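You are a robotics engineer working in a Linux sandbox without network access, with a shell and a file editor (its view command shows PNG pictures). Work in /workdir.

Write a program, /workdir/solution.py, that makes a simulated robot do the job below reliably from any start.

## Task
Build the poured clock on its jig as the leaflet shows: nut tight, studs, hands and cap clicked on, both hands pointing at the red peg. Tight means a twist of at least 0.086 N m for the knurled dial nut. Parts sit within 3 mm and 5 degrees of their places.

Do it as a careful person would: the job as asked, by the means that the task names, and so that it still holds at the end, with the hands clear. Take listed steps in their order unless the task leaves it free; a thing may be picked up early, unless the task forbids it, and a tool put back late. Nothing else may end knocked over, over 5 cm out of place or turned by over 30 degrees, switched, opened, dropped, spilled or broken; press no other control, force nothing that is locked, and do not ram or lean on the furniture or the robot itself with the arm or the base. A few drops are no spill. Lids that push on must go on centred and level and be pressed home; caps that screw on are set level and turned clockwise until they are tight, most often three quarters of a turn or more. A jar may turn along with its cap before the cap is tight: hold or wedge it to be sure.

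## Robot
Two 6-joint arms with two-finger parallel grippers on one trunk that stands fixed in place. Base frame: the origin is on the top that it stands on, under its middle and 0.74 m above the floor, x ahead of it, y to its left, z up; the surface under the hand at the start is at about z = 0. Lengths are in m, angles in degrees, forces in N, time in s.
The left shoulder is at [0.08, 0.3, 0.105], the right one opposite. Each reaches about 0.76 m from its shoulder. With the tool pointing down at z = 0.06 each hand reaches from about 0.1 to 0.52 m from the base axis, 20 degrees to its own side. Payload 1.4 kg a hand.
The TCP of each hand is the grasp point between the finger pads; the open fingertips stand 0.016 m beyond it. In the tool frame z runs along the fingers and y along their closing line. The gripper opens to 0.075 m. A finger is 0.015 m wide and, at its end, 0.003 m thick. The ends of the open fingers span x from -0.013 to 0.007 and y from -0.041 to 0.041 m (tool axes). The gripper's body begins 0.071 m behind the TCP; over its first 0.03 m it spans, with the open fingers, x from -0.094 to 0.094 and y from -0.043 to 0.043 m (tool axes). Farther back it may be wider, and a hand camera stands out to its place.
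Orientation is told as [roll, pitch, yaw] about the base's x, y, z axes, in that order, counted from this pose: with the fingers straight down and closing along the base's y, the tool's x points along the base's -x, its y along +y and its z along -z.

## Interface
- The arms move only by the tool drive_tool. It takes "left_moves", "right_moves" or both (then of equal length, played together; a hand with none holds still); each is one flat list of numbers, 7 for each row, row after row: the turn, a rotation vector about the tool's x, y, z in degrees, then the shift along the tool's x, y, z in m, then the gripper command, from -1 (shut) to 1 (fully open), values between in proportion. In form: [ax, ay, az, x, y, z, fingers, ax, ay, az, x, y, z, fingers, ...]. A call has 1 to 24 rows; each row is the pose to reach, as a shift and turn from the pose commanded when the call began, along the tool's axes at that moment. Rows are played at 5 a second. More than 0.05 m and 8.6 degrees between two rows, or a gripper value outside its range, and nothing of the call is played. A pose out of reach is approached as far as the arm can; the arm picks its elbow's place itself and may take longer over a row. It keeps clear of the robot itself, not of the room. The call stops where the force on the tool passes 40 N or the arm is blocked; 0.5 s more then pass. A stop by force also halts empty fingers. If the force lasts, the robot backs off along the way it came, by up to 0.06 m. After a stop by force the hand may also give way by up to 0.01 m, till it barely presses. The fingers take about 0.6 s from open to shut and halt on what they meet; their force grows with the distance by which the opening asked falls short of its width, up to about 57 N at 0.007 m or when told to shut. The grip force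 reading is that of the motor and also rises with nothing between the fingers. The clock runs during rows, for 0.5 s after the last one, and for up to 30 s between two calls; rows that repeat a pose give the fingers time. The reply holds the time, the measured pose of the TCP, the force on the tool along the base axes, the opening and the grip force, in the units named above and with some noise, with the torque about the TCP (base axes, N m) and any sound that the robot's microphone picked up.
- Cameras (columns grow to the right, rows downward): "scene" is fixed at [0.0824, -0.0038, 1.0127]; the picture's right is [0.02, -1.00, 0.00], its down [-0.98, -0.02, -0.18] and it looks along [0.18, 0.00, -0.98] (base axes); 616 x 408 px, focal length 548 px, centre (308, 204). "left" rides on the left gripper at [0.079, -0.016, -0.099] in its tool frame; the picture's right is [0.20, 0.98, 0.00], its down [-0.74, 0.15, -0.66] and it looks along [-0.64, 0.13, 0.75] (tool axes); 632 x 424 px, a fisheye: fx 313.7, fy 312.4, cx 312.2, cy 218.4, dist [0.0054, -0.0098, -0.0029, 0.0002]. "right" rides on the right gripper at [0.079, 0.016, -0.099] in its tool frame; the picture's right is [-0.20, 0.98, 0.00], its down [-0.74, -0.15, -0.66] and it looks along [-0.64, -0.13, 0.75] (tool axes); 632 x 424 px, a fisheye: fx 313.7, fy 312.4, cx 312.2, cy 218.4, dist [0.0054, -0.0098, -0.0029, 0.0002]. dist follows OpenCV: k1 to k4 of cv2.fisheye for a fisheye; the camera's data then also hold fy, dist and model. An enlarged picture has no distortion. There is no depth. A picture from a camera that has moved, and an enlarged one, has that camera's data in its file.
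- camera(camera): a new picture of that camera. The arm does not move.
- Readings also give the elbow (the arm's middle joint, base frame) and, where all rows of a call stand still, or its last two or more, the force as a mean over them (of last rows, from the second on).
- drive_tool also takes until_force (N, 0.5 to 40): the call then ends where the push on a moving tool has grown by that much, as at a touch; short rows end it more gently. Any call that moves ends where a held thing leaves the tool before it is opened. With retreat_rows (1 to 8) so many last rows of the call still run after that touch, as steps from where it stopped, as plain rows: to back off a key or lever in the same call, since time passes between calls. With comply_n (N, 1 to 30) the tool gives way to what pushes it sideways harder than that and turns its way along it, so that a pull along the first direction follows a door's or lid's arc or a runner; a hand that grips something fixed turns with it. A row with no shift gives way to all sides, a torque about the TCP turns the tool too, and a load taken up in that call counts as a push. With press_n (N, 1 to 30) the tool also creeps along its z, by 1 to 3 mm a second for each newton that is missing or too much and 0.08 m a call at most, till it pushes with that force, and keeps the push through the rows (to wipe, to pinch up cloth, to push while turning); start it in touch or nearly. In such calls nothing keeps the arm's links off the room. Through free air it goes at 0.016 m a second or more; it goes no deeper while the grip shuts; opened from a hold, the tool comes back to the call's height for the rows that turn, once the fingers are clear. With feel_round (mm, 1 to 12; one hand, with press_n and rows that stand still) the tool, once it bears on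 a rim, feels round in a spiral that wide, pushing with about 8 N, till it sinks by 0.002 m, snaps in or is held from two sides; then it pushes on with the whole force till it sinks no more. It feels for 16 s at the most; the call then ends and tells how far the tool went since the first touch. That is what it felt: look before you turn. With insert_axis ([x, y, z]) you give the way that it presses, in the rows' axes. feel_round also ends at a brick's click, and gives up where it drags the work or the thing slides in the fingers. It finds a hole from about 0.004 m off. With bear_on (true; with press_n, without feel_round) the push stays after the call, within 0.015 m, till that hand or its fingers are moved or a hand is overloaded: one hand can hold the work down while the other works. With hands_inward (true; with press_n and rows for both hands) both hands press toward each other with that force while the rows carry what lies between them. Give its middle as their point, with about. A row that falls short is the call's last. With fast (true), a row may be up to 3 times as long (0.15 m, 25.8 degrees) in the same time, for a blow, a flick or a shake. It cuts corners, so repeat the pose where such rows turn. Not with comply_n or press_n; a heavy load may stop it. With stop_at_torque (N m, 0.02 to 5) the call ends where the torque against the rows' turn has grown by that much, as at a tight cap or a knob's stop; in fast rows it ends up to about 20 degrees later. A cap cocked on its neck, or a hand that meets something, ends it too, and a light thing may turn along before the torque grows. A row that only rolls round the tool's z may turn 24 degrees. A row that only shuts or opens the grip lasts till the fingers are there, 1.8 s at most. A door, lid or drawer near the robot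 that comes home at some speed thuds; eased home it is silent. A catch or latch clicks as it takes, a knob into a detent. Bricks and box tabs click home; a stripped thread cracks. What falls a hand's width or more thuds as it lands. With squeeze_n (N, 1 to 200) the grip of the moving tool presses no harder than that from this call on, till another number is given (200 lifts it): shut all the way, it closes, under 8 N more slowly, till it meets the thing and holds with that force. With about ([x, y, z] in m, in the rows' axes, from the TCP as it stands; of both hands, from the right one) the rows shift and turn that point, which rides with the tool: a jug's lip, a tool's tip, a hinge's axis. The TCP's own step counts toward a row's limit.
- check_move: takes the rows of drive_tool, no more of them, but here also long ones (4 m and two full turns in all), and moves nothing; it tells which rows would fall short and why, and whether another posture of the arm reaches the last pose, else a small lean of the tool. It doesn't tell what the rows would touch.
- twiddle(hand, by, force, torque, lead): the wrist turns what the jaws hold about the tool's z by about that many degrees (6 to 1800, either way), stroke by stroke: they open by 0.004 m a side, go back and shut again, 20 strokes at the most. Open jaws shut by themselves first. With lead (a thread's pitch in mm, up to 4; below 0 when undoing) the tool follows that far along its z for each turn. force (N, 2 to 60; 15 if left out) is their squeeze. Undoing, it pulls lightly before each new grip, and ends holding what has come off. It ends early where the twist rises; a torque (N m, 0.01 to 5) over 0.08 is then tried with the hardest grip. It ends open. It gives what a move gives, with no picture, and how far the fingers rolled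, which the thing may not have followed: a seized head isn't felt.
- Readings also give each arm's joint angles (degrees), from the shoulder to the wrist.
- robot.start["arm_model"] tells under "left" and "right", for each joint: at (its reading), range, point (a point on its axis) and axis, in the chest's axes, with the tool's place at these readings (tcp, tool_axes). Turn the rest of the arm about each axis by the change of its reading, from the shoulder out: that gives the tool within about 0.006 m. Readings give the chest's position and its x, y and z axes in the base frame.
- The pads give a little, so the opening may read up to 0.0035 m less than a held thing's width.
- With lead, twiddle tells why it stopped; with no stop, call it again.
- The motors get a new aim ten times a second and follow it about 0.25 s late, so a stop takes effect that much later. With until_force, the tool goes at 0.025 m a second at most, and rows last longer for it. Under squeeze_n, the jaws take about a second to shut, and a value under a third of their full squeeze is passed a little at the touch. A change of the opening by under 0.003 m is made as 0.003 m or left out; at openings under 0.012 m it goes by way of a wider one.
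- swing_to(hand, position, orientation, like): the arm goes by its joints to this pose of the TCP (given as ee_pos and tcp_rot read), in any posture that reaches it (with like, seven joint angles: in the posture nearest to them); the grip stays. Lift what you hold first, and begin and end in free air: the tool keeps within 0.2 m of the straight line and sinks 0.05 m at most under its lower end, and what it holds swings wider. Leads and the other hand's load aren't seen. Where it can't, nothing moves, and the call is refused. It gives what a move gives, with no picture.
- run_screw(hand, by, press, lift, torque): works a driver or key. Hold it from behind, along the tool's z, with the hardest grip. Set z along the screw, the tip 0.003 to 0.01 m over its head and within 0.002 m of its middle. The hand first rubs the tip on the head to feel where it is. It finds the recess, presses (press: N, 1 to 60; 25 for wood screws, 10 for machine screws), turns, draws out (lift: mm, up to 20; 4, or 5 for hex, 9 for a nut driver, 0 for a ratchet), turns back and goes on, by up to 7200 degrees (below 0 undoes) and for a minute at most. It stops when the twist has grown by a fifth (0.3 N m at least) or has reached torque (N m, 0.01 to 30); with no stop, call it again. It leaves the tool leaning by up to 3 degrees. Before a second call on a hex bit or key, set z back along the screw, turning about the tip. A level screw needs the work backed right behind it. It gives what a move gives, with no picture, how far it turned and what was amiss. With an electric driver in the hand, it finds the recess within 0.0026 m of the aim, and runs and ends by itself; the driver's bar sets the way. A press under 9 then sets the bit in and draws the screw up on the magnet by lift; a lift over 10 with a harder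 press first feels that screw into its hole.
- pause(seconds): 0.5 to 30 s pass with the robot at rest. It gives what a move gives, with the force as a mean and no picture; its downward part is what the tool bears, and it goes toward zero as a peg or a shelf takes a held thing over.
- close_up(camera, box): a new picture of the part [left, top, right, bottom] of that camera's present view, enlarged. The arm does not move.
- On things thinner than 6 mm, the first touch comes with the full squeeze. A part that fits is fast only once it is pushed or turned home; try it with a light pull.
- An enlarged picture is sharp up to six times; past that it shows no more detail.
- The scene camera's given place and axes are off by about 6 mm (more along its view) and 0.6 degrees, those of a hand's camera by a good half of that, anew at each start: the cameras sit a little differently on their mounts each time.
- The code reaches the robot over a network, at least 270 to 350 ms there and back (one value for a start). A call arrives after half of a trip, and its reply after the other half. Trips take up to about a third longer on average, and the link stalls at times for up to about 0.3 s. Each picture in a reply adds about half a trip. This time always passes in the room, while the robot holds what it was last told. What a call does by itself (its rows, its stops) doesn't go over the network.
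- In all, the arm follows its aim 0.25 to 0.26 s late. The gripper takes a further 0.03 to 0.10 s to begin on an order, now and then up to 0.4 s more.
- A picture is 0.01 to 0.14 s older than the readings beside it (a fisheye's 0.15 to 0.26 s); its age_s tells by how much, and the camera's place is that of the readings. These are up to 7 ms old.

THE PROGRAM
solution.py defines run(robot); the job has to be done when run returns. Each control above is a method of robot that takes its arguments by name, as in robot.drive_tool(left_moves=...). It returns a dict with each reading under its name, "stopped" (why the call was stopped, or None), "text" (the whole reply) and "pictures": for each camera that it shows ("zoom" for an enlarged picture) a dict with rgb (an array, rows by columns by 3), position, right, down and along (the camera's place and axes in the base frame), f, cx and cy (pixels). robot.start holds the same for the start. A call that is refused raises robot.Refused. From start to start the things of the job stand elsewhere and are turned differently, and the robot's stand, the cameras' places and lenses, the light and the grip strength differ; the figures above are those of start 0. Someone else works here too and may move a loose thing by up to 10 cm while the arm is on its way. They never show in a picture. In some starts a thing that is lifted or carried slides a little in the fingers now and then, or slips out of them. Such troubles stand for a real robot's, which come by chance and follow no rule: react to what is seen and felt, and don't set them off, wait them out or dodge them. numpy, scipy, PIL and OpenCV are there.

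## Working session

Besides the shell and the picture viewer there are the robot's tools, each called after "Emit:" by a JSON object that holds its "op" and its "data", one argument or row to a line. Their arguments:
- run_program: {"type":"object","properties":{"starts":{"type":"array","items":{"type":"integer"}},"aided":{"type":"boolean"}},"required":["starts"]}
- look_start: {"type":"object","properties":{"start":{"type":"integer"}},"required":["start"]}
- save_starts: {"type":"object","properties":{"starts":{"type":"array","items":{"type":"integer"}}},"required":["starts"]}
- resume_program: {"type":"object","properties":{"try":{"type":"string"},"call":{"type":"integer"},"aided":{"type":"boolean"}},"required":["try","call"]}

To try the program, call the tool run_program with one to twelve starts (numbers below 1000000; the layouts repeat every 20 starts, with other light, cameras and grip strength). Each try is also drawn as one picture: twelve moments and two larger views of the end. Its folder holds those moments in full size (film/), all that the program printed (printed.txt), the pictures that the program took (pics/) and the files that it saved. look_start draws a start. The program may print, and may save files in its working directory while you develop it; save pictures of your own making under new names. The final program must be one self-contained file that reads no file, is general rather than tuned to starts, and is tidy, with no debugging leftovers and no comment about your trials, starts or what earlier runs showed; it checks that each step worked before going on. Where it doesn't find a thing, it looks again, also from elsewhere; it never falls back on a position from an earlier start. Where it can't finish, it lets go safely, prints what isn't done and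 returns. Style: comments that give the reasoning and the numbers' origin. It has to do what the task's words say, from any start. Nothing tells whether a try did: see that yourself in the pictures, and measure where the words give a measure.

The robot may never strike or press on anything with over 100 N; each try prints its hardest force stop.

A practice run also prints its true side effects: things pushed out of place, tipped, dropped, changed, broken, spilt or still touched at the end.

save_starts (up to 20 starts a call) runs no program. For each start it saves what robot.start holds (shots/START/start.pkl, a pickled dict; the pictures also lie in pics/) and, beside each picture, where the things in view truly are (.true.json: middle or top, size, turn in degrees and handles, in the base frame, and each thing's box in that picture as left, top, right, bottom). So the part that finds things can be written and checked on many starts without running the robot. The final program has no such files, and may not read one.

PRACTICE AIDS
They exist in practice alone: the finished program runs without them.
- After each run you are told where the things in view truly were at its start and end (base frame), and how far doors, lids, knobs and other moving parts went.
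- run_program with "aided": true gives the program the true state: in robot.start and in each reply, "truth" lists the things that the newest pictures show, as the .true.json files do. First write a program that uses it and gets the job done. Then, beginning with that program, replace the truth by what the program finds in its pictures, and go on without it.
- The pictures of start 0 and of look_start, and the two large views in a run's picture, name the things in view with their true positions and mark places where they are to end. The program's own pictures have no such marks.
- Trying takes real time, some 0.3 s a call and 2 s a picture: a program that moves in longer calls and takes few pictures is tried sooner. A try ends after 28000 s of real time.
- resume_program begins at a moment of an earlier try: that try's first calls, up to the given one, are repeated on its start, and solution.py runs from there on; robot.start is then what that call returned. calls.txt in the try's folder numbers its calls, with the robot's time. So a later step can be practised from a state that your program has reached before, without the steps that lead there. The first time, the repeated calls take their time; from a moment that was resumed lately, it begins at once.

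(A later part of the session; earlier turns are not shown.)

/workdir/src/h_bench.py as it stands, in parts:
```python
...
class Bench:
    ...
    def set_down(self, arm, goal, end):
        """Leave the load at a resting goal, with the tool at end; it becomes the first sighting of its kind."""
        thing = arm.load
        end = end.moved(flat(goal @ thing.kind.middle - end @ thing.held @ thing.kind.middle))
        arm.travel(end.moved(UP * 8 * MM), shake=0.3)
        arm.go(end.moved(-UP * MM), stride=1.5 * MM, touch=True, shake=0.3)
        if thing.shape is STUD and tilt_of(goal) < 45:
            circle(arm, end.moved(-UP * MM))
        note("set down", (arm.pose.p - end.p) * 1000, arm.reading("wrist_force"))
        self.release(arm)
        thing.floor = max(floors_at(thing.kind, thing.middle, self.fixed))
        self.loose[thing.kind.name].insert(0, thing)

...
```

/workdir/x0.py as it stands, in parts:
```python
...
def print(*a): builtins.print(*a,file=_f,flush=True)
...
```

```bash
cd /workdir && cat src/i_steps.py dev.py full.py build.sh lg.sh sh.py
```

```text
# ---------------------------------------------------------------- mounting a part

def line_up(bench, arm, seat, mark, height):
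    """Bring the load to a height over its seat, and return the seat as it is seen from here.

    mark is a thing that is fixed to the seat. Both it and the load are measured in the same picture, so that
    the arm's own errors cancel.
    """
    for _ in range(3):
        edges = bench.look(arm, [arm.load] + [mark], 3 * MM)
        beside = [thing for thing in bench.fixed if thing.kind.name != "board"]
        bench.check_hold(arm, edges, beside)
        hidden_by = [arm.load] + [thing for thing in beside if thing.kind is not mark.kind]
        score, pose = fit(edges, mark.shape, [mark.pose], 4 * MM, [0, 0, mark.shape is JIG, 2, 2, 0], hidden_by)
        if score < SEEN:
            raise Lost(f"the seat of the {arm.load.kind.name} is not where it was")
        seat, mark.pose = pose @ mark.pose.inv() @ seat, pose
        goal = seat @ arm.load.held.inv()
        miss = length(flat(goal.p - arm.pose.p))
        note("line up", score, seat.p * 1000, (goal.p - arm.pose.p) * 1000, turn_of(goal.R @ arm.pose.R.T))
        if miss > 0.3 * MM:
            arm.go(goal.moved(UP * height), shake=0.4)
        if miss < 1.5 * MM:
            break
    return seat


def sinks(arm, seat, height):
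    """Lower the load to a height over its seat, past a rim that could stop it; tells whether it got there.

    Friction leaves the hand up to 1.5 mm high; each height is chosen 3.5 mm or more under its rim.
    """
    goal = (seat @ arm.load.held.inv()).moved(UP * height)
    arm.go(goal, stride=1.5 * MM, touch=True, shake=0.3)
    note("sink", height * 1000, (arm.pose.p - goal.p) * 1000, arm.reading("wrist_force"))
    if arm.pose.p[2] - goal.p[2] > 2.1 * MM:
        circle(arm, goal)
        note("  circled", (arm.pose.p - goal.p) * 1000, arm.reading("wrist_force"))
    return arm.pose.p[2] - goal.p[2] < 2.1 * MM


def bring(bench, name, seat, mark, looks, rims=(1,)):
    """Fetch a part and lower it to just over its seat; returns the arm and the seat as last seen.

    looks: the heights (mm) at which it is lined up; rims: the further heights that it has to sink to.
    """
    period = KINDS[name].period or 15
    arm, seat = bench.fetch(name, [seat @ Pose(R=turn(UP * yaw)) for yaw in range(0, 360, period)])
    arm.travel((seat @ arm.load.held.inv()).moved(UP * (looks[0] + 2) * MM), shake=0.4)
    for _ in range(3):
        for height in (*looks, *rims):
            if height != looks[0] and not sinks(arm, seat, height * MM):
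                break
            if height in looks:
                seat = line_up(bench, arm, seat, mark, height * MM)
        else:
            return arm, seat
        arm.go((seat @ arm.load.held.inv()).moved(UP * looks[0] * MM), stride=3 * MM, shake=0.4)
    raise Lost(f"the {name} does not go onto its seat")


def leave(bench, arm, seat):
    """Let go of the load at its seat and see that it sits there; it then counts as mounted."""
    thing = arm.load
    bench.release(arm)
    thing.pose, thing.floor = seat, seat.p[2]
    bench.spot(arm, thing, 2.5 * MM)
    bench.fixed.append(thing)
    return thing


def lay(bench, arm, seat):
    """Set the load down on its seat."""
    if not sinks(arm, seat, -MM * 0.5):
        raise Lost(f"the {arm.load.kind.name} does not go down onto its seat")
    return leave(bench, arm, seat)


def press(bench, arm, seat, snaps, bias=np.zeros(3)):
    """Press the load home till it snaps. That takes about 15 N; the soft arm gives 2 N for each mm of command."""
    goal = (seat @ arm.load.held.inv()).moved(bias)
    resting = arm.reading("wrist_force")[2]
    for depth in np.arange(1, 22, 1.5) * MM:
        if bench.cell.snaps > snaps or arm.reading("wrist_force")[2] - resting > 24:
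            break
        arm.go(goal.moved(-UP * depth), touch=True)
    note("pressed", depth * 1000, arm.reading("wrist_force"), (arm.pose.p - goal.p) * 1000, bench.cell.snaps - snaps)
    if bench.cell.snaps == snaps:
        arm.go(goal, touch=True)
        raise Lost(f"the {arm.load.kind.name} does not snap home")
    return leave(bench, arm, seat)


# ---------------------------------------------------------------- the leaflet's steps

def on_shaft(bench, height):
    """The pose at this height (mm) over the movement's underside, on its axis and facing the red peg."""
    axis = bench.the("movement").pose.p
    peg = bench.the("jig").pose @ [PEG_RADIUS * MM, 0, 0]
    return Pose(axis + UP * height * MM, turn(UP * bearing(peg - axis)))


def as_mark(thing, shape=None):
    return Thing(thing.kind, thing.pose, shape=shape)


def shaft_mark(bench):
    """The shaft with all that is mounted on it over the face."""
    bodies = [(0, 0, SHAFT_PROFILE)] + [drum(radius, z, z + height) for name, radius, z, height in [
        ("nut", 10.8, NUT_SEAT, 8), ("hour hand", 7.5, HOUR_SEAT, 7.6), ("minute hand", 7.5, MINUTE_SEAT, 7.6)]
        if bench.mounted(name)]
    return as_mark(bench.the("movement"), Shape(bodies, spacing=0.5))


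# Heights over the movement's underside (mm). The nut first rests on the thread's start, 4 mm over its seat.
WASHER_SEAT, FACE_SEAT, NUT_SEAT, NUT_START, HOUR_SEAT, MINUTE_SEAT, CAP_SEAT = 16, 20, 25, 29, 34, 41.7, 49.5


def mount_movement(bench):
    jig = bench.the("jig")
    lay(bench, *bring(bench, "movement", jig.pose.moved(UP * 18 * MM), as_mark(jig), [12], [4]))


def mount_washer(bench):
    lay(bench, *bring(bench, "washer", on_shaft(bench, WASHER_SEAT), as_mark(bench.the("movement")), [42, 21], [13]))


def mount_face(bench):
    lay(bench, *bring(bench, "face", on_shaft(bench, FACE_SEAT), as_mark(bench.the("jig")), [39, 17], [10, 3]))


def start_nut(bench):
    lay(bench, *bring(bench, "nut", on_shaft(bench, NUT_START), shaft_mark(bench), [29, 8], [0.5]))


def nut_strokes(bench, point):
    """The arm, lean and yaws (clockwise) of the longest stroke round the nut; an upright hand is preferred."""
    strokes = []
    for arm, lean in itertools.product(bench.cell.arms.values(), (0, 8, 16, 24)):
        planner = bench.planner(arm, bench.the("nut"))
        yaws = bearing(arm.outward(point)) + np.arange(105, -106, -7)
        for free, run in itertools.groupby(yaws, lambda yaw: planner.cost(tips_at(point, yaw, lean), 0.031) < 4):
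            strokes.append((arm, lean, list(run) if free else []))
    return max(strokes, key=lambda stroke: len(stroke[2]) - stroke[1] - 20 * length(stroke[0].outward(point)))


def nut_height(bench, arm):
    """Measure the shaft and the nut on it; returns how far the nut still stands over its seat."""
    nut, movement = bench.the("nut"), bench.the("movement")
    edges, hidden_by = bench.look(arm, [nut], 0.012), bench.mounted("face")
    poses = [movement.pose.moved(UP * z * MM) for z in np.arange(-1, 2.1, 0.5)]
    score, shaft = fit(edges, SHAFT, poses, 3 * MM, [0, 0, 0, 1, 1, 1], hidden_by + [nut])
    poses = [shaft.moved(UP * z * MM) for z in np.arange(NUT_SEAT - 1, NUT_START + 3, 0.5)]
    nut_score, nut.pose = fit(edges, NUT, poses, 0.3 * MM, [0, 0, 0, 0.1, 0.1, 1], [Thing(None, shaft, shape=SHAFT)])
    note("nut", score, nut_score, shaft.p * 1000, (nut.pose.p - shaft.p) * 1000)
    if min(score, nut_score) < SEEN:
        raise Lost("the nut is not seen on the shaft")
    return nut.pose.p[2] - shaft.p[2] - NUT_SEAT * MM


def tighten_nut(bench):
    """Turn the nut down stroke by stroke, till the twist stops the hand twice running with the nut on the face.

    The stop is set a good third over the 0.086 N m that count as tight, and goes by the twist beyond the joints'
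    friction. The nut takes six turns; the fingers stay level with its middle all the way.
    """
    nut = bench.the("nut")
    arm, lean, yaws = nut_strokes(bench, on_shaft(bench, NUT_SEAT + 2).p)
    arm, height = bench.use(arm.hand), on_shaft(bench, NUT_SEAT + 2).p[2]
    note("strokes", arm.hand, lean, yaws[0], yaws[-1])

    def grips(yaws):
        return [tips_at(flat(nut.pose.p, height), yaw, lean) for yaw in yaws]
    arm.travel(grips(yaws)[0].moved(UP * 0.016), 0.031, shake=0.3)
    nut_height(bench, arm)
    arm.go(grips(yaws)[0], stride=3 * MM, shake=0.3)
    turned, stops = 0.0, 0
    while turned < 4000:
        arm.set_fingers(0, 7, squeeze_n=nut.kind.squeeze)
        if abs(arm.width - nut.kind.width) > 3 * MM:
            raise Lost("the fingers have missed the nut")
        first = arm.pose
        # Once it has stopped, the nut is tried again with a new grip and at under half the speed.
        stroke = np.arange(yaws[0], yaws[0] - 60, -3) if stops else yaws
        stopped = arm.go(*grips(stroke[1:]), touch=True, stop_at_torque=0.12)["stopped"]
        angle = (bearing(first.R[:, 1]) - bearing(arm.pose.R[:, 1]) + 20) % 360 - 20
        turned, stops = turned + max(angle, 20), stops + 1 if stopped else 0
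        note("stroke", angle, turned, stopped, arm.reading("ft_torque"), arm.reading("wrist_force"), arm.width * 1000)
        arm.set_fingers(0.031, 4)
        if stops > 1 and nut_height(bench, arm) < 0.8 * MM:
            arm.go(arm.pose.moved(UP * 0.022), stride=6 * MM)
            return
        arm.go(*grips([yaw for yaw in yaws[::-1] if yaw > yaws[0] - angle] or yaws[:1]), shake=0.3)
    raise Trouble("the nut does not get tight")


def mount_stud(bench):
    face = bench.the("face")
    holes = [face.pose @ Pose(np.array([x, y, 5]) * MM) for x, y in STUD_HOLES]
    seat = Pose(next(hole for hole in holes if gaps(hole.p + 4 * MM * UP, bench.mounted("stud")) > 0.01).p)
    snaps = bench.cell.snaps
    # The holes lie just outside the jig's posts. The push leans inward, so that it cannot tip the face.
    press(bench, *bring(bench, "stud", seat, Thing(face.kind, seat, shape=HOLE), [7.5]), snaps, MM * unit(flat(face.pose.p - seat.p)))


def mount_hand(bench, name, height, looks):
    snaps = bench.cell.snaps
    arm, seat = bring(bench, name, on_shaft(bench, height), shaft_mark(bench), looks)
    hand = press(bench, arm, seat, snaps)
    note("hand off by", wrap(bearing(hand.pose.R[:, 0]) - bearing(seat.R[:, 0])))


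def mount_cap(bench):
    snaps = bench.cell.snaps
    press(bench, *bring(bench, "cap", on_shaft(bench, CAP_SEAT), shaft_mark(bench), [7.5]), snaps)


STEPS = [("movement in the nest", mount_movement), ("washer on the shaft", mount_washer),
         ("face on the shaft and the peg", mount_face), ("nut on the shaft", start_nut), ("nut tight", tighten_nut),
         *[(f"stud {number} clicked in", mount_stud) for number in (1, 2, 3, 4)],
         ("hour hand clicked on", lambda bench: mount_hand(bench, "hour hand", HOUR_SEAT, [23.5, 10.5])),
         ("minute hand clicked on", lambda bench: mount_hand(bench, "minute hand", MINUTE_SEAT, [15.5, 9.5])),
         ("cap clicked on", mount_cap)]


def attempt(bench, step):
    """Do a step; where a thing gets lost on the way, put down what is held, look round and begin it again."""
    for _ in range(3):
        try:
            return step(bench)
        except Lost as trouble:
            note("LOST", trouble)
            bench.put_away()
            bench.look_round()
    return step(bench)
# development hooks, appended after the sources
import pickle as _pk, time as _time, os as _os, re as _re
np.set_printoptions(precision=1,suppress=True,linewidth=200)
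_dbg=open('dbg.txt','a'); _N=[0]; _CELL=[None]; _P=[0]
def _fmt(w):
    return f'{w:.2f}' if isinstance(w,float) else str(w)
def note(*w): _dbg.write(f'[{_N[0]}] '+' '.join(map(_fmt,w))+'\n'); _dbg.flush()
_call=Cell.call
_log=open('calls.log','a')
def _logged(self,name,**k):
    _CELL[0]=self; t=_time.time(); r=_call(self,name,**k); _N[0]+=1
    if 'truth' in r and r['truth']: self.truth=r['truth']
    o={a:b for a,b in k.items() if not a.endswith('_moves')}
    hs=[h for h in HANDS if h+'_moves' in k or k.get('hand')==h]
    s=f"{_N[0]} {name} {o} "
    for h in hs:
        a=self.arms[h]; m=k.get(h+'_moves')
        s+=f"{h[0]} rows={len(m)//7 if m else 0} last={np.array(m[-7:])*[1,1,1,1e3,1e3,1e3,1] if m else ''} -> p={a.pose.p*1000} z={a.pose.R[:,2]*57.3} F={a.reading('wrist_force')} T={a.reading('ft_torque')} w={a.width*1000:.1f} gf={a.reading('finger_force')} "
    extra=[l for l in r['text'].split('\n') if not _re.match(r'(left|right|chest|clock)[_ :]|taken|[\d.]+ times',l)]
    _log.write(s+f"t={r.get('clock')} wall={_time.time()-t:.1f} stopped={r['stopped']} {extra if extra else ''}\n"); _log.flush()
    return r
Cell.call=_logged
_placed0=Arm._placed
def _placed1(self,data):
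    p=_placed0(self,data); p.n=_N[0]; p.width=self.width
    _os.makedirs('pk',exist_ok=True); _pk.dump(dict(data=data,pose=(p.pose.p,p.pose.R),tool=(p.tool.p,p.tool.R),hand=p.hand,q=p.q,width=p.width,truth=getattr(self.cell,'truth',None)),open(f'pk/{_N[0]:04d}.pkl','wb'))
    return p
Arm._placed=_placed1
def _ov(e,shape,P,hidden_by):
    p=e.picture
    if hasattr(p,'n'):
        p.ov=getattr(p,'ov',[])+[e.outline(shape,P,hidden_by)[1]]; _pk.dump(p.ov[-4:],open(f'pk/{p.n:04d}.ov','wb'))
_fit0=fit
def fit(e,shape,poses,reach,spread,hidden_by=()):
    sc,P=_fit0(e,shape,poses,reach,spread,hidden_by); _ov(e,shape,P,hidden_by); return sc,P
import io as _io, types as _ty, traceback as _tb
class _Pk(_pk.Pickler):
    def persistent_id(self,o):
        if isinstance(o,(Shape,Kind)):
            for k,v in globals().items():
                if v is o and k.isupper(): return ('g',k)
            if isinstance(o,Kind): return ('k',o.name)
        if isinstance(o,type) and globals().get(o.__name__) is o: return ('g',o.__name__)
        if o is _CELL[0].robot: return ('r',)
def checkpoint(bench,i):
    _Pk(open(f'ck{i}.pkl','wb')).dump((bench,_N[0])); note('CHECKPOINT',i,_N[0])
def from_checkpoint(robot,path):
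    class U(_pk.Unpickler):
        def persistent_load(self,p): return globals()[p[1]] if p[0]=='g' else KINDS[p[1]] if p[0]=='k' else robot
    bench,_N[0]=U(open(path,'rb')).load(); bench.cell.readings=robot.start; _CELL[0]=bench.cell; return bench
def dev_run(robot,ck=None,first=0,last=99):
    try:
        bench=from_checkpoint(robot,f'/workdir/runs/{ck}/ck{first}.pkl') if ck else Bench(Cell(robot))
        for i,(words,step) in list(enumerate(STEPS))[first:last]:
            checkpoint(bench,i); note('=====',words); attempt(bench,step)
        for a in sorted(bench.cell.arms.values(),key=lambda a:abs(a.pose.p[1])): park(a)
        note('ALL DONE')
    except Exception: note('FAILED',_tb.format_exc()[-900:])
def _ps(P):
    lean=np.degrees(np.arctan2(P.R[:,2]@np.cross(P.R[:,1],UP),-P.R[2,2]))
    return f'({P.p[0]*1000:.0f},{P.p[1]*1000:.0f},{P.p[2]*1000:.0f} y{bearing(np.cross(P.R[:,1],UP)):.0f} l{lean:.0f})'
Pose.__str__=_ps
def run(robot): dev_run(robot)
#!/bin/bash
# build.sh [extra.py]: dev build; build.sh final: final build
cd /workdir
if [ "$1" = final ]; then python3 mkfinal.py; else cat src/*.py dev.py $1 > solution.py; fi
python3 -m py_compile solution.py
#!/bin/bash
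d=$(ls -d /workdir/runs/* | tail -1); [ -n "$1" ] && d=$(ls -d /workdir/runs/$1* | tail -1)
grep -v FINGER $d/dbg.txt | cut -c1-200; grep -E "squeeze|press_n|twiddle|stopped=[^N]|\['" $d/calls.log | grep -v close_up | sed -E 's/last=\[[^]]*\]//; s/wall=[0-9.]+//' | cut -c1-600
import sys
from lib import *
# sh.py run cols scale n... : montage of pictures (all if none; negative = last n)
r=None if sys.argv[1]=='-' else sys.argv[1]; ns=[int(x) for x in sys.argv[4:]]
allns=[int(os.path.basename(f)[:4]) for f in sorted(glob.glob(rundir(r)+'/pk/*.pkl'))]
if not ns: ns=allns
elif ns[0]<0: ns=allns[ns[0]:]
elif len(ns)==3 and ns[1]==0: ns=[n for n in allns if ns[0]<=n<=ns[2]]
ims=[]
for n in ns:
    im=bgr(load(r,n),.8); f=f'{rundir(r)}/pk/{n:04d}.ov'
    if os.path.exists(f) and not os.environ.get('NOOV'):
        for i,uv in enumerate(pickle.load(open(f,'rb'))): dots(im,uv,[(0,255,0),(255,0,255),(0,128,255),(255,255,0)][i%4])
    ims.append(im)
mont(ims,'v/a.png',int(sys.argv[2]),float(sys.argv[3])); print(ns)
```

```bash
cd /workdir && ./build.sh full.py && wc -l solution.py
```

```text
1834 solution.py
```

Emit:
{"op": "run_program", "data": {
  "starts": [6]
}}

```text
start 6: the program ran to its end; ended at 1331 s after 495 calls; force stops 0; side effects: none; picture: runs/026_start6/film.png
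truly, at the start (base frame, m): clock jig middle [0.312, -0.003, 0.023], turned -90.0 degrees; clock movement middle [0.369, -0.418, 0.027], turned -15.0 degrees; rubber washer middle [0.307, -0.253, 0.018], turned -90.0 degrees; poured clock face middle [0.308, 0.227, 0.034], turned -99.0 degrees; knurled dial nut middle [0.252, -0.338, 0.013], turned -90.0 degrees; hour stud middle [0.247, -0.158, 0.02], turned -90.0 degrees; hour stud middle [0.247, -0.2, 0.02], turned -90.0 degrees; hour stud middle [0.247, -0.242, 0.02], turned -90.0 degrees; hour stud middle [0.247, -0.284, 0.02], turned -90.0 degrees; short hour hand middle [0.391, -0.253, 0.02], turned -90.0 degrees; long minute hand middle [0.377, -0.308, 0.02], turned -90.0 degrees; centre cap middle [0.291, -0.302, 0.014], turned 52.0 degrees; clock parts board middle [0.327, -0.253, 0.011], turned -90.0 degrees; clock face board middle [0.308, 0.227, 0.016], turned -99.0 degrees; purple t-shirt middle [0.568, 0.397, 0.035], its own corners (two of the hem, then the upper outer ends) [[0.649, 0.392, 0.002], [0.573, 0.374, 0.001], [0.552, 0.495, 0.001], [0.629, 0.324, 0.003]], the middle of its top edge [0.476, 0.45, 0.002], 17% lying open; pair of blue shorts middle [0.583, -0.434, 0.034], its own corners (two of the hem, then the upper outer ends) [[0.629, -0.444, 0.001], [0.62, -0.315, 0.001], [0.516, -0.316, 0.006], [0.49, -0.464, 0.002]], the middle of its top edge [0.563, -0.358, 0.001], 18% lying open
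truly, at the end (base frame, m): clock jig middle [0.312, -0.003, 0.023], turned -90.0 degrees; poured clock face middle [0.312, -0.002, 0.04], turned -91.0 degrees; knurled dial nut middle [0.313, -0.003, 0.047], turned -51.0 degrees; hour stud middle [0.311, -0.062, 0.046], turned -89.0 degrees; hour stud middle [0.372, -0.003, 0.046], turned -44.0 degrees; short hour hand middle [0.332, -0.003, 0.056], turned -91.0 degrees; long minute hand middle [0.343, -0.003, 0.064], turned -91.0 degrees; centre cap middle [0.313, -0.003, 0.073], turned 97.0 degrees; clock parts board middle [0.327, -0.253, 0.011], turned -90.0 degrees; clock face board middle [0.308, 0.227, 0.016], turned -99.0 degrees; purple t-shirt middle [0.568, 0.397, 0.035], its own corners (two of the hem, then the upper outer ends) [[0.649, 0.392, 0.002], [0.573, 0.374, 0.001], [0.552, 0.495, 0.001], [0.629, 0.324, 0.003]], the middle of its top edge [0.476, 0.45, 0.002], 17% lying open; pair of blue shorts middle [0.583, -0.434, 0.034], its own corners (two of the hem, then the upper outer ends) [[0.629, -0.444, 0.001], [0.62, -0.315, 0.001], [0.516, -0.316, 0.006], [0.49, -0.464, 0.002]], the middle of its top edge [0.563, -0.358, 0.001], 18% lying open
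```

```bash
cd /workdir && cut -c1-170 runs/026_start6/dbg.txt | grep -v "  seen" | head -230
```

```text
[68] bundle 1806 8229 table 344 play rms [0.5 0.6 0.6 0.6 0.4 0.3] 
 per pic [515 509 275  67 408 467 570 543 378 184 213 457 256 297 171  39  18 115 166 225 215 228 254 375 425 245] 
 z [  0   0   0 204   2   0   0   1   4   3   3   3   2   2   0   2   5   0   1   3   5   3   4   1   7   7   5   6   7   4   1   1   0   0   4   1   3   8  58 665  32   
[68] bundle miss 0.17
[70] right fix 0.85 [-1.2  1.8 -0.6]
[72] left fix 0.98 [-0.3  0.9 -2. ]
[72] CHECKPOINT 0 72
[72] ===== movement in the nest
[75] spot movement 0.88 [ 372.1 -416.9    0. ] 0.00 [1.6 0.5 0. ]
[77] plan movement 1.40 (373,-415,21 y-105 l16) 68.00 (313,-5,39 y90 l16)
[81] spot movement 0.80 [ 372.5 -417.     0. ] 0.00 [ 0.5 -0.   0. ]
[83] miss [-0.8 -0.4  0.2]
[84] width 55.20
[85] spot movement 0.72 [ 371.7 -418.1    0. ] 0.00 [-0.8 -1.1  0. ]
[87] hold movement 0.81 [-0.6 -0.4 -0.3] [ 0.2 -0.   0. ] or 0.82 [-0.6 -0.4 -0.3] [0.3 0.  0. ]
[91] hold movement 0.68 [0.7 1.1 0.3] [0.  0.3 0.2] or 0.69 [0.9 1.5 0.2] [-0.   0.1  0.4]
[91] line up 0.77 [311.3  -1.7  18. ] [ -1.7  -0.7 -14.1] [ 0.1 -0.3 -0.3]
[93] hold movement 0.69 [ 0.3  0.2 -0.1] [-0.1 -0.1  0.1] or 0.69 [ 0.3  0.2 -0.1] [-0.1 -0.1  0.1]
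[93] line up 0.77 [311.9  -2.4  18. ] [  0.5  -1.1 -12.4] [ 0.2  0.1 -0.3]
[95] sink 4.00 [-0.2 -0.1 -0.3] [-0.8 -2.2 -1.8]
[96] sink -0.50 [ 0.  -0.4  0.4] [-0.6 -1.2  1.2]
[100] spot movement 0.82 [312.3  -2.1  18. ] 0.00 [ 0.4  0.3 -0. ]
[100] CHECKPOINT 1 100
[100] ===== washer on the shaft
[104] spot washer 0.98 [ 308.9 -251.6   16. ] 0.00 [0.4 0.9 0. ]
[106] plan washer 0.10 (307,-252,33 y15 l16) 40.00 (311,-4,51 y45 l16)
[109] spot washer 0.97 [ 309.  -251.7   16. ] 0.00 [ 0.1 -0.1  0. ]
[111] miss [-0.3 -0.9  0.3]
[112] width 26.40
[113] spot washer 0.63 [ 309.4 -252.5   16. ] 0.00 [ 0.4 -0.8  0. ]
[115] hold washer 0.90 [-0.1 -0.8  0.6] [-2.9 -1.   0. ] or 0.90 [ 0.1 -0.8  0.5] [-2.9 -1.2  0. ]
[118] hold washer 0.78 [ 0.5 -0.4  0.1] [-0.2  0.4 -0. ] or 0.79 [ 0.5 -0.4  0.1] [-0.2  0.3 -0. ]
[118] line up 0.92 [312.2  -2.6  34. ] [ -0.7  -0.1 -44.6] [ 0.3 -0.3 -0. ]
[120] sink 21.00 [-1.1 -0.7  0.2] [-0.7 -1.5  0.6]
[121] hold washer 0.80 [-0.4 -0.  -0.1] [-0.2 -0.   0. ] or 0.79 [ 0.8  0.8 -1.3] [ 0.1 -0.4  0.3]
[121] line up 0.77 [311.9  -2.4  34. ] [  1.2   0.8 -21.1] [ 0.3 -0.2  0.1]
[123] sink 13.00 [-0.8 -0.2 -0.2] [-1.9 -1.8 -0.6]
[124] sink -0.50 [-0.4 -0.6  1.8] [-0.9 -0.4  3.5]
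[128] spot washer 0.90 [315.   -2.6  34. ] 0.00 [ 3.  -0.2  0. ]
[128] CHECKPOINT 2 128
[128] ===== face on the shaft and the peg
[133] spot face 0.91 [309.1 227.7  31. ] 0.00 [0.8 0.5 0. ]
[135] plan face 0.57 (315,305,50 y-9 l35) 31.00 (307,75,57 y-0 l35)
[138] spot face 0.79 [308.2 227.8  31. ] 0.00 [-0.8  0.1  0. ]
[140] miss [-0.  -0.  -0.2]
[141] width 24.50
[142] spot face 0.79 [309.2 228.   31. ] 0.00 [0.9 0.1 0. ]
[144] hold face 0.77 [ 0.1 -0.1 -0.4] [-0.   0.1 -0. ] or 0.76 [ 0.3 -0.3 -0.6] [-0.  -0.   0.1]
[147] hold face 0.68 [0.2 0.2 0.1] [-0.2 -0.3 -0.2] or 0.68 [0.2 0.2 0.1] [-0.2 -0.3 -0.2]
[147] line up 0.55 [313.4  -1.5  38. ] [  1.4  -2.  -40.6] [-0.3  0.3  0.3]
[149] hold face 0.76 [-0.1  0.1  0. ] [0.1 0.3 0.3] or 0.76 [-0.1  0.1  0. ] [0.1 0.3 0.3]
[149] line up 0.52 [312.7  -1.6  38. ] [ -0.2  -1.  -39.1] [-0.2 -0.3 -0.2]
[151] sink 17.00 [-0.8  0.4 -0.4] [-0.3  0.4 -2. ]
[152] hold face 0.75 [-0.2 -0.4  0.2] [ 0.   0.1 -0.1] or 0.75 [-0.2 -0.4  0.2] [ 0.  0. -0.]
[152] line up 0.73 [312.6  -2.3  38. ] [  1.   -0.8 -16.8] [-0.3 -0.3  0. ]
[154] sink 10.00 [-0.5  0.  -0.1] [-0.6  1.7 -0.8]
[155] sink 3.00 [-0.5  0.1  0.2] [-0.6  0.8  0. ]
[156] sink -0.50 [ 0.2 -1.1  0.8] [-0.3  0.8  0.7]
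[160] spot face 0.77 [312.1  -3.8  38. ] 0.00 [-0.5 -1.5  0. ]
[160] CHECKPOINT 3 160
[160] ===== nut on the shaft
[165] spot nut 0.77 [ 255.  -337.3    9. ] 0.00 [1.2 0.1 0. ]
[167] plan nut 0.10 (253,-337,28 y-15 l16) 33.60 (311,-4,66 y45 l16)
[170] spot nut 0.72 [ 254.7 -337.4    9. ] 0.00 [-0.4 -0.1  0. ]
[172] miss [0.  0.1 0.4]
[173] width 20.50
[174] spot nut 0.71 [ 255.  -337.7    9. ] 0.00 [ 0.3 -0.3  0. ]
[176] hold nut 0.71 [-0.3 -0.4 -0.1] [0.1 0.3 0. ] or 0.71 [-0.4 -0.3 -0. ] [0.  0.5 0. ]
[179] hold nut 0.58 [ 0.5 -0.   0.1] [0.  0.5 0. ] or 0.58 [ 0.8 -0.2 -0. ] [-0.1 -0.  -0. ]
[179] line up 0.78 [312.7  -2.3  47. ] [ -0.2   0.6 -31.7] [-0.2 -0.4  0.1]
[181] sink 8.00 [-0.5 -0.7  0.7] [-0.7 -0.9  1.1]
[182] hold nut 0.77 [ 0.4 -0.2  0.1] [ 0.2 -0.2 -0. ] or 0.77 [ 0.4 -0.2  0. ] [ 0.1 -0.3  0. ]
[182] line up 0.63 [312.   -2.1  47. ] [-0.4  1.3 -8.8] [-0.2  0.  -0.2]
[184] sink 0.50 [ 0.3 -0.9  0.3] [-1.  -2.6 -1.7]
[185] sink -0.50 [ 0.1 -0.8  0.9] [1.  1.8 2.4]
[189] spot nut 0.64 [312.8  -2.1  47. ] 0.00 [ 0.8  0.  -0. ]
[189] CHECKPOINT 4 189
[189] ===== nut tight
[189] strokes right 0 154.73 -55.27
[193] nut 0.80 0.57 [311.1  -3.4  18. ] [ 0.2 -0.1 29.5]
[197] stroke 209.74 209.74 None [0.  0.  0.1] [-0.3 -1.5  0.5] 20.80
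[204] stroke 209.63 419.37 None [-0.1  0.1  0. ] [5.1 3.1 4. ] 20.80
[211] stroke 209.82 629.19 None [-0.  0.  0.] [2.  0.1 1.4] 20.80
[218] stroke 209.82 839.01 None [-0.1  0.   0.1] [5.6 4.3 2.2] 20.80
[225] stroke 209.91 1048.92 None [-0.1 -0.   0.1] [-0.2  0.   1.3] 20.90
[232] stroke 209.81 1258.73 None [0.  0.  0.1] [2.7 1.8 0.1] 20.90
[239] stroke 209.45 1468.17 None [-0.1  0.1  0. ] [4.3 3.7 1.6] 20.90
[246] stroke 209.93 1678.10 None [-0.1  0.   0.1] [5.3 5.  0. ] 20.90
[253] stroke 209.53 1887.64 None [-0.1  0.1  0.1] [4.3 4.2 2.1] 20.90
[260] stroke 209.74 2097.38 None [-0.2  0.1  0.1] [4.6 3.6 0.6] 20.90
[266] stroke 89.20 2186.57 stopped in row 19 (right hand): the torque grew by the amount asked; the commanded pose is now the measured one [ 0.  0. -0.] [ 1.  -0.6  0.8] 
[271] stroke 9.40 2206.57 stopped in row 4 (right hand): the torque grew by the amount asked; the commanded pose is now the measured one [ 0.1 -0.1 -0. ] [-2.6 -3.1 -1. ]
[273] nut 0.74 0.64 [311.5  -1.7  17.1] [ 0.1 -0.2 25. ]
[274] CHECKPOINT 5 274
[274] ===== stud 1 clicked in
[278] spot stud 0.97 [ 249.2 -283.2   17.5] 0.00 [ 0.6  0.5 -0. ]
[280] plan stud 0.08 (247,-283,36 y-0 l16) 26.00 (371,-6,62 y45 l16)
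[283] spot stud 0.92 [ 249.1 -283.5   17.5] 0.00 [-0.1 -0.3  0. ]
[285] miss [ 0.6 -0.2 -0.1]
[286] width 12.20
[287] spot stud 0.86 [ 248.8 -284.2   17.5] 0.00 [-0.3 -0.6  0. ]
[289] hold stud 0.79 [-0.3  0.3 -0.1] [-0.4 -1.3 -0. ] or 0.83 [ 1.5 -0.2 -1.8] [-0.3 -0.5  0. ]
[292] hold stud 0.71 [ 0.8 -0.3 -0.1] [-0.6  1.3 -0. ] or 0.70 [ 0.8 -0.3  0.1] [-0.2 -0.4 -0. ]
[292] line up 0.85 [371.9  -1.2  43. ] [-0.   3.2 -8.9] [ 1.  -1.4 -0.2]
[294] hold stud 0.71 [-0.2 -0.5  0.2] [ 0.4 -0.8  0. ] or 0.71 [-0.3 -0.6  0.3] [ 0.3 -0.6  0. ]
[294] line up 0.83 [371.8  -2.3  43. ] [-0.2 -1.6 -8.2] [-0.6  0.7  0. ]
[296] hold stud 0.68 [ 0.5  0.4 -0.1] [-0.5  0.4  0. ] or 0.69 [0.5 0.3 0.2] [ 0.3 -0.7 -0. ]
[296] line up 0.83 [372.4  -1.6  43. ] [ 0.8  0.9 -6.5] [ 0.6 -0.6  0.2]
[298] sink 1.00 [-0.5 -0.6  0.5] [1.8 2.  2.4]
[305] pressed 11.50 [ 1.4  1.2 16.7] [-0.3 -0.4 -1.6] 1
[309] spot stud 0.82 [371.9  -0.7  43. ] 0.00 [-0.5  1.   0. ]
[309] CHECKPOINT 6 309
[309] ===== stud 2 clicked in
[313] spot stud 0.97 [ 248.8 -241.1   17.5] 0.00 [0.3 0.6 0. ]
[315] plan stud 0.08 (246,-242,36 y15 l16) 26.00 (312,54,62 y60 l16)
[318] spot stud 0.94 [ 248.6 -241.7   17.5] 0.00 [-0.2 -0.6 -0. ]
[320] miss [ 0.1  0.1 -0.2]
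[321] width 12.20
[322] spot stud 0.81 [ 249.  -241.5   17.5] 0.00 [0.4 0.2 0. ]
[324] hold stud 0.79 [0.7 0.1 0.2] [-0.5 -0.9 -0. ] or 0.80 [0.9 0.1 0.1] [-0.4 -0.9 -0. ]
[327] hold stud 0.68 [ 0.5 -0.5  0.1] [ 0.9  0.  -0. ] or 0.68 [ 1.3  0.3 -0.9] [ 0.3 -0.2 -0. ]
[327] line up 0.85 [312.8  59.5  43. ] [ -0.2   3.  -10.1] [-0.7 -0.  -0. ]
[329] hold stud 0.70 [-0.  -0.4  0.2] [ 0.  -0.4  0. ] or 0.69 [-0.  -0.5  0.2] [ 0.  -0.5  0. ]
[329] line up 0.84 [312.5  59.3  43. ] [ 0.1  0.  -6.9] [ 0.1  0.4 -0.1]
[330] sink 1.00 [-0.4 -0.5  1.2] [1.7 1.3 3. ]
[336] pressed 10.00 [ 0.9  1.6 15.5] [-0.2 -0.3 -0.8] 1
[340] spot stud 0.91 [312.7  59.2  43. ] 0.00 [ 0.3 -0.1 -0. ]
[340] CHECKPOINT 7 340
[340] ===== stud 3 clicked in
[344] spot stud 0.97 [ 248.4 -199.4   17.5] 0.00 [0.  0.4 0. ]
[346] plan stud 0.05 (246,-201,36 y30 l16) 26.00 (251,-5,62 y60 l16)
[349] spot stud 0.92 [ 247.9 -198.9   17.5] 0.00 [-0.6  0.5  0. ]
[351] miss [-0.7 -0.1 -0.4]
[352] width 12.40
[353] spot stud 0.80 [ 249.5 -199.3   17.5] 0.00 [ 1.6 -0.4  0. ]
[355] hold stud 0.72 [0.5 0.1 0.4] [ 0.4 -1.1 -0. ] or 0.72 [0.7 0.3 0.2] [ 0.6 -1.2 -0. ]
[358] hold stud 0.54 [ 0.2 -0.7 -0.1] [ 0.4 -0.4  0. ] or 0.56 [ 0.8 -0.  -0.8] [ 0.7 -0.9  0. ]
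[358] line up 0.94 [251.9  -0.   43. ] [ 0.2  4.4 -9.1] [-0.3  0.5  0.1]
[360] hold stud 0.58 [-0.3  0.3  0.1] [ 0.  0. -0.] or 0.58 [-0.3  0.3  0.1] [ 0.1  0.  -0. ]
[360] line up 0.92 [251.8   0.   43. ] [-0.6 -1.  -8.3] [ 0.   0.  -0.3]
[362] sink 1.00 [-0.4 -0.3  0.5] [0.8 0.8 0.2]
[367] pressed 8.50 [-0.1 -1.  14.1] [-0.7 -0.8 -1.1] 1
[371] spot stud 0.85 [253.   -0.4  43. ] 0.00 [ 1.2 -0.4  0. ]
[371] CHECKPOINT 8 371
[371] ===== stud 4 clicked in
[375] spot stud 0.97 [ 248.  -156.9   17.5] 0.00 [-0.3  0.9  0. ]
[377] plan stud 0.10 (246,-159,36 y44 l16) 26.00 (310,-66,62 y45 l16)
[380] spot stud 0.91 [ 247.9 -157.1   17.5] 0.00 [-0.1 -0.2  0. ]
[382] miss [-0.8  0.4 -0.6]
[383] width 12.50
[384] spot stud 0.78 [ 248.6 -157.2   17.5] 0.00 [ 0.7 -0.1  0. ]
[386] hold stud 0.70 [-0.   0.3  0.1] [ 0.5 -0.6 -0. ] or 0.70 [0.  0.3 0.1] [ 0.5 -0.7  0. ]
[388] hold stud 0.68 [-0.4 -0.2 -0.2] [-0.1  0.6 -0. ] or 0.68 [-0.5 -0.3 -0.1] [-0.1  0.7 -0. ]
[388] line up 0.93 [311.2 -60.4  43. ] [  0.9   3.1 -10.7] [ 0.  -0.4 -0.2]
[390] hold stud 0.68 [ 0.1  0.  -0.2] [0.  0.2 0. ] or 0.69 [ 0.9  0.5 -0.9] [-0.  -0.4 -0. ]
[390] line up 0.93 [311.6 -60.8  43. ] [ 0.3 -0.1 -7.4] [ 0.  -0.2 -0. ]
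[391] sink 1.00 [-0.8  0.3  0.5] [-1.1 -0.4  0. ]
[395] pressed 7.00 [-0.6 -1.4 13.5] [-1.  -0.7 -1. ] 1
[399] spot stud 0.87 [311.8 -60.1  43. ] 0.00 [0.2 0.7 0. ]
[399] CHECKPOINT 9 399
[399] ===== hour hand clicked on
[403] spot hour hand 0.94 [ 373.7 -250.5   16. ] 0.00 [ 0.3  1.9 -0. ]
[405] plan hour hand 0.46 (371,-251,36 y15 l16) 27.00 (310,-3,72 y15 l16)
[408] spot hour hand 0.94 [ 373.5 -252.    16. ] 0.00 [-0.1 -1.5  0. ]
[410] miss [-0.7  0.4 -0.3]
[411] width 13.30
[412] spot hour hand 0.85 [ 374.5 -252.3   16. ] 0.00 [ 0.9 -0.3  0. ]
[414] hold hour hand 0.90 [-0.  -0.   0.2] [ 0.3  0.4 -0.5] or 0.90 [ 0.  -0.   0.2] [ 0.3  0.3 -0.5]
[417] hold hour hand 0.87 [-0.4  0.  -0.1] [0.1 0.2 0. ] or 0.89 [ 0.5  0.  -1. ] [-0.1  0.7  0. ]
[417] line up 0.75 [313.8  -1.9  52. ] [  2.5   0.3 -26.1] [-0.3 -0.3 -0.1]
[419] hold hour hand 0.89 [-0.1 -0.1  0.1] [ 0.  -0.2 -0.4] or 0.89 [ 1.2  0.  -0.9] [ 0.2 -0.5 -0.3]
[419] line up 0.76 [313.6  -1.5  52. ] [ -0.4   1.2 -22.4] [0.2 0.4 0.3]
[421] sink 10.50 [ 0.5 -0.5  1.1] [0.9 1.  0.9]
[422] hold hour hand 0.86 [-0.4 -0.2 -0.2] [ 0.1  0.  -0.3] or 0.86 [ 0.5 -0.2 -0.9] [ 0.2 -0.2 -0.3]
[422] line up 0.74 [313.2  -1.7  52. ] [ -0.5   0.5 -11.4] [0.  0.1 0.4]
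[424] sink 1.00 [-0.7 -0.3  1.3] [ 0.2 -0.4  1.2]
[430] pressed 10.00 [ 0.4  0.6 16.7] [-0.4 -0.7 -1.2] 1
[434] spot hour hand 0.90 [314.8  -1.9  52. ] 0.00 [ 1.7 -0.1 -0. ]
[434] hand off by -0.19
[434] CHECKPOINT 10 434
[434] ===== minute hand clicked on
[438] spot minute hand 0.93 [ 348.8 -305.7   16. ] 0.00 [ 0.1  1.6 -0. ]
[440] plan minute hand 0.57 (346,-306,36 y0 l16) 27.00 (310,-2,79 y-0 l16)
[443] spot minute hand 0.93 [ 349.3 -306.4   16. ] 0.00 [ 0.5 -0.6 -0. ]
[445] miss [0.2 0.1 0.3]
[446] width 13.80
[447] spot minute hand 0.90 [ 349.4 -306.9   16. ] 0.00 [ 0.1 -0.5  0. ]
[449] hold minute hand 0.93 [0.3 0.4 0.2] [ 0.2 -0.  -0.1] or 0.93 [ 1.8  0.2 -0.9] [ 0.1 -0.7  0. ]
[452] hold minute hand 0.82 [-0.3 -0.1 -0.1] [ 0.  -0.1  0. ] or 0.82 [ 0.6 -0.3 -1. ] [ 0.   0.5 -0. ]
[452] line up 0.72 [313.7  -1.9  59.7] [  2.3  -0.2 -18.5] [ 0.2  0.2 -0.1]
[454] hold minute hand 0.83 [0.3 0.2 0.2] [0.1 0.1 0. ] or 0.84 [0.1 0.2 0.3] [-0.1  0.9 -0.2]
[454] line up 0.76 [314.   -1.6  59.7] [ -0.6  -1.  -15.7] [-0.4  0.1  0.1]
[456] sink 9.50 [-1.3 -0.4 -0.3] [-1.1 -1.1 -0.9]
[457] hold minute hand 0.84 [-0.  0.  0.] [0.1 0.  0.1] or 0.85 [ 1.  -0.2 -0.8] [ 0.1 -0.3  0.1]
[457] line up 0.80 [313.6  -1.3  59.7] [ 0.9  0.8 -9.2] [-0.  -0.2 -0.2]
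[459] sink 1.00 [-0.3 -0.4  1. ] [0.4 1.2 2.8]
[464] pressed 8.50 [-0.8 -0.5 13. ] [-0.2 -0.6 -0.8] 1
[468] spot minute hand 0.90 [315.4  -2.5  59.7] 0.00 [ 1.7 -1.2 -0. ]
[468] hand off by -0.38
[468] CHECKPOINT 11 468
[468] ===== cap clicked on
[471] spot cap 0.99 [ 292.6 -300.5    9. ] 0.00 [-0.  1.  0.]
[473] plan cap 0.06 (290,-300,28 y-1 l16) 24.20 (311,-4,87 y45 l16)
[476] spot cap 0.99 [ 292.7 -300.4    9. ] 0.00 [0.1 0.1 0. ]
[478] miss [0.2 0.  0.1]
[479] width 11.10
[480] spot cap 0.89 [ 292.4 -300.9    9. ] 0.00 [-0.3 -0.5  0. ]
[482] hold cap 0.95 [ 0.1  0.1 -0. ] [-0.2  0.7  0. ] or 0.98 [ 0.6  0.  -0.7] [-0.   3.5  0. ]
[485] hold cap 0.97 [ 0.8 -0.1  0.2] [-0.2  0.5  0. ] or 0.97 [ 1.1  0.1 -0. ] [-0.2  0.1  0. ]
[485] line up 0.66 [313.1  -1.3  67.5] [-0.9  0.9 -9.9] [ 0.2 -0.5 -0. ]
[487] sink 1.00 [-0.2 -0.8  0.8] [2.4 2.4 2.9]
[489] pressed 4.00 [0.5 1.3 7.9] [-0.2 -0.8  0.2] 1
[493] spot cap 0.91 [314.1  -1.5  67.5] 0.00 [ 1.  -0.2 -0. ]
[495] ALL DONE
```

View /workdir/runs/026_start6/film.png

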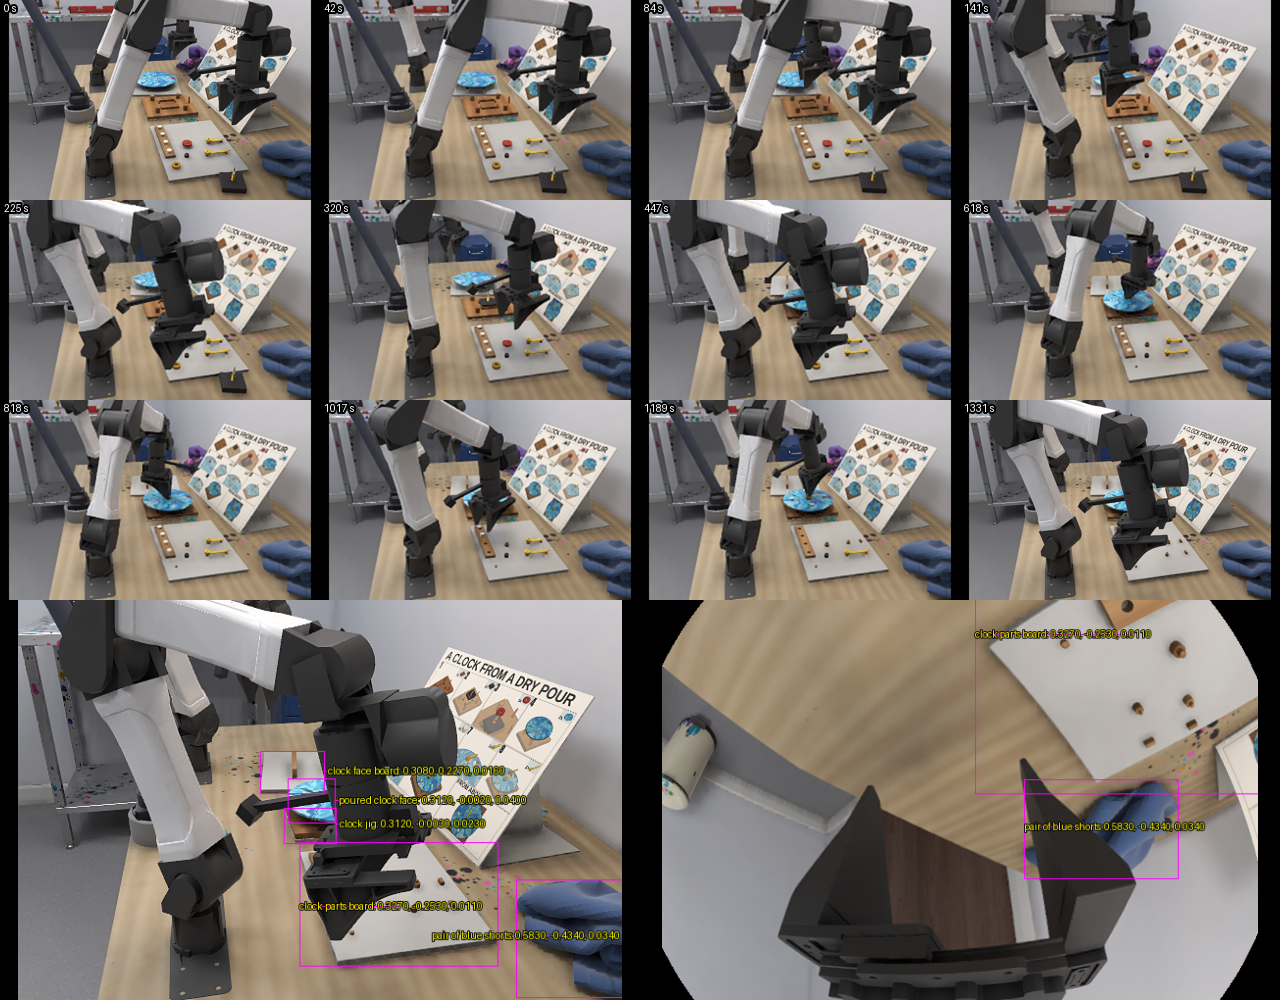

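```bash
cd /workdir && cat > sm.py <<'E'
import sys,glob,re,os
# sm.py [n last runs | run ids]: anomalies only
a=sys.argv[1:] or ['-1']
ds=sorted(glob.glob('/workdir/runs/*_start*'))
ds=ds[int(a[0]):] if a[0].startswith('-') else [d for d in ds if os.path.basename(d)[:3] in a]
V=os.environ.get('V')
for d in ds:
    L=open(d+'/dbg.txt').read().split('\n'); out=[]; step=''; fail=False
    for l in L:
        m=re.match(r'\[(\d+)\] (.*)',l)
        if not m:
            if fail and l.strip(): out.append('   '+l[:150])
            continue
        n,t=m.groups(); t=re.sub(r'\s+',' ',t).strip(); nums=[float(x) for x in re.findall(r'-?\d+\.\d*',t)]
        show=False
        if t.startswith('====='): step=t[6:18]; continue
        if t.startswith(('LOST','FAILED','circled','set down','NOTE')): show=True; fail=t.startswith('FAILED')
        elif t.startswith('plan'): show=nums[0]>2.5 or bool(V)
        elif t.startswith('spot'): show=nums[0]<0.55 or max(map(abs,nums[-3:]))>3.5
        elif t.startswith('hold'): show=max(nums[0],nums[7])<0.45 or nums[7]>nums[0]+0.1
        elif t.startswith('line up'): show=nums[0]<0.45
        elif t.startswith('miss'): show=max(map(abs,nums))>1.6
        elif t.startswith('hand off'): show=abs(nums[0])>2
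        elif t.startswith('pressed'): show=nums[0]>14 or not t.endswith(' 1')
        elif t.startswith('nut '): show=min(nums[:2])<0.45 or 25.6<nums[-1]<28
        elif t.startswith('bundle miss'): show=nums[0]>0.3
        elif 'fix' in t: show=nums[0]<0.6
        elif t.startswith('stroke '): show='stopped' in t and nums[1]<1800
        if show: out.append(f' [{n}] {step}: {t[:150]}')
    last=[l for l in L if l.startswith('[')][-1]
    print(os.path.basename(d),'DONE' if 'ALL DONE' in last else 'NOT DONE',last.split()[0]); print('\n'.join(out[:int(os.environ.get('N',40))]))
E
python3 sm.py; python3 sh.py - 2 0.7 273 493 371 468
```

```text
026_start6 DONE [495]

[273, 493, 371, 468]
```

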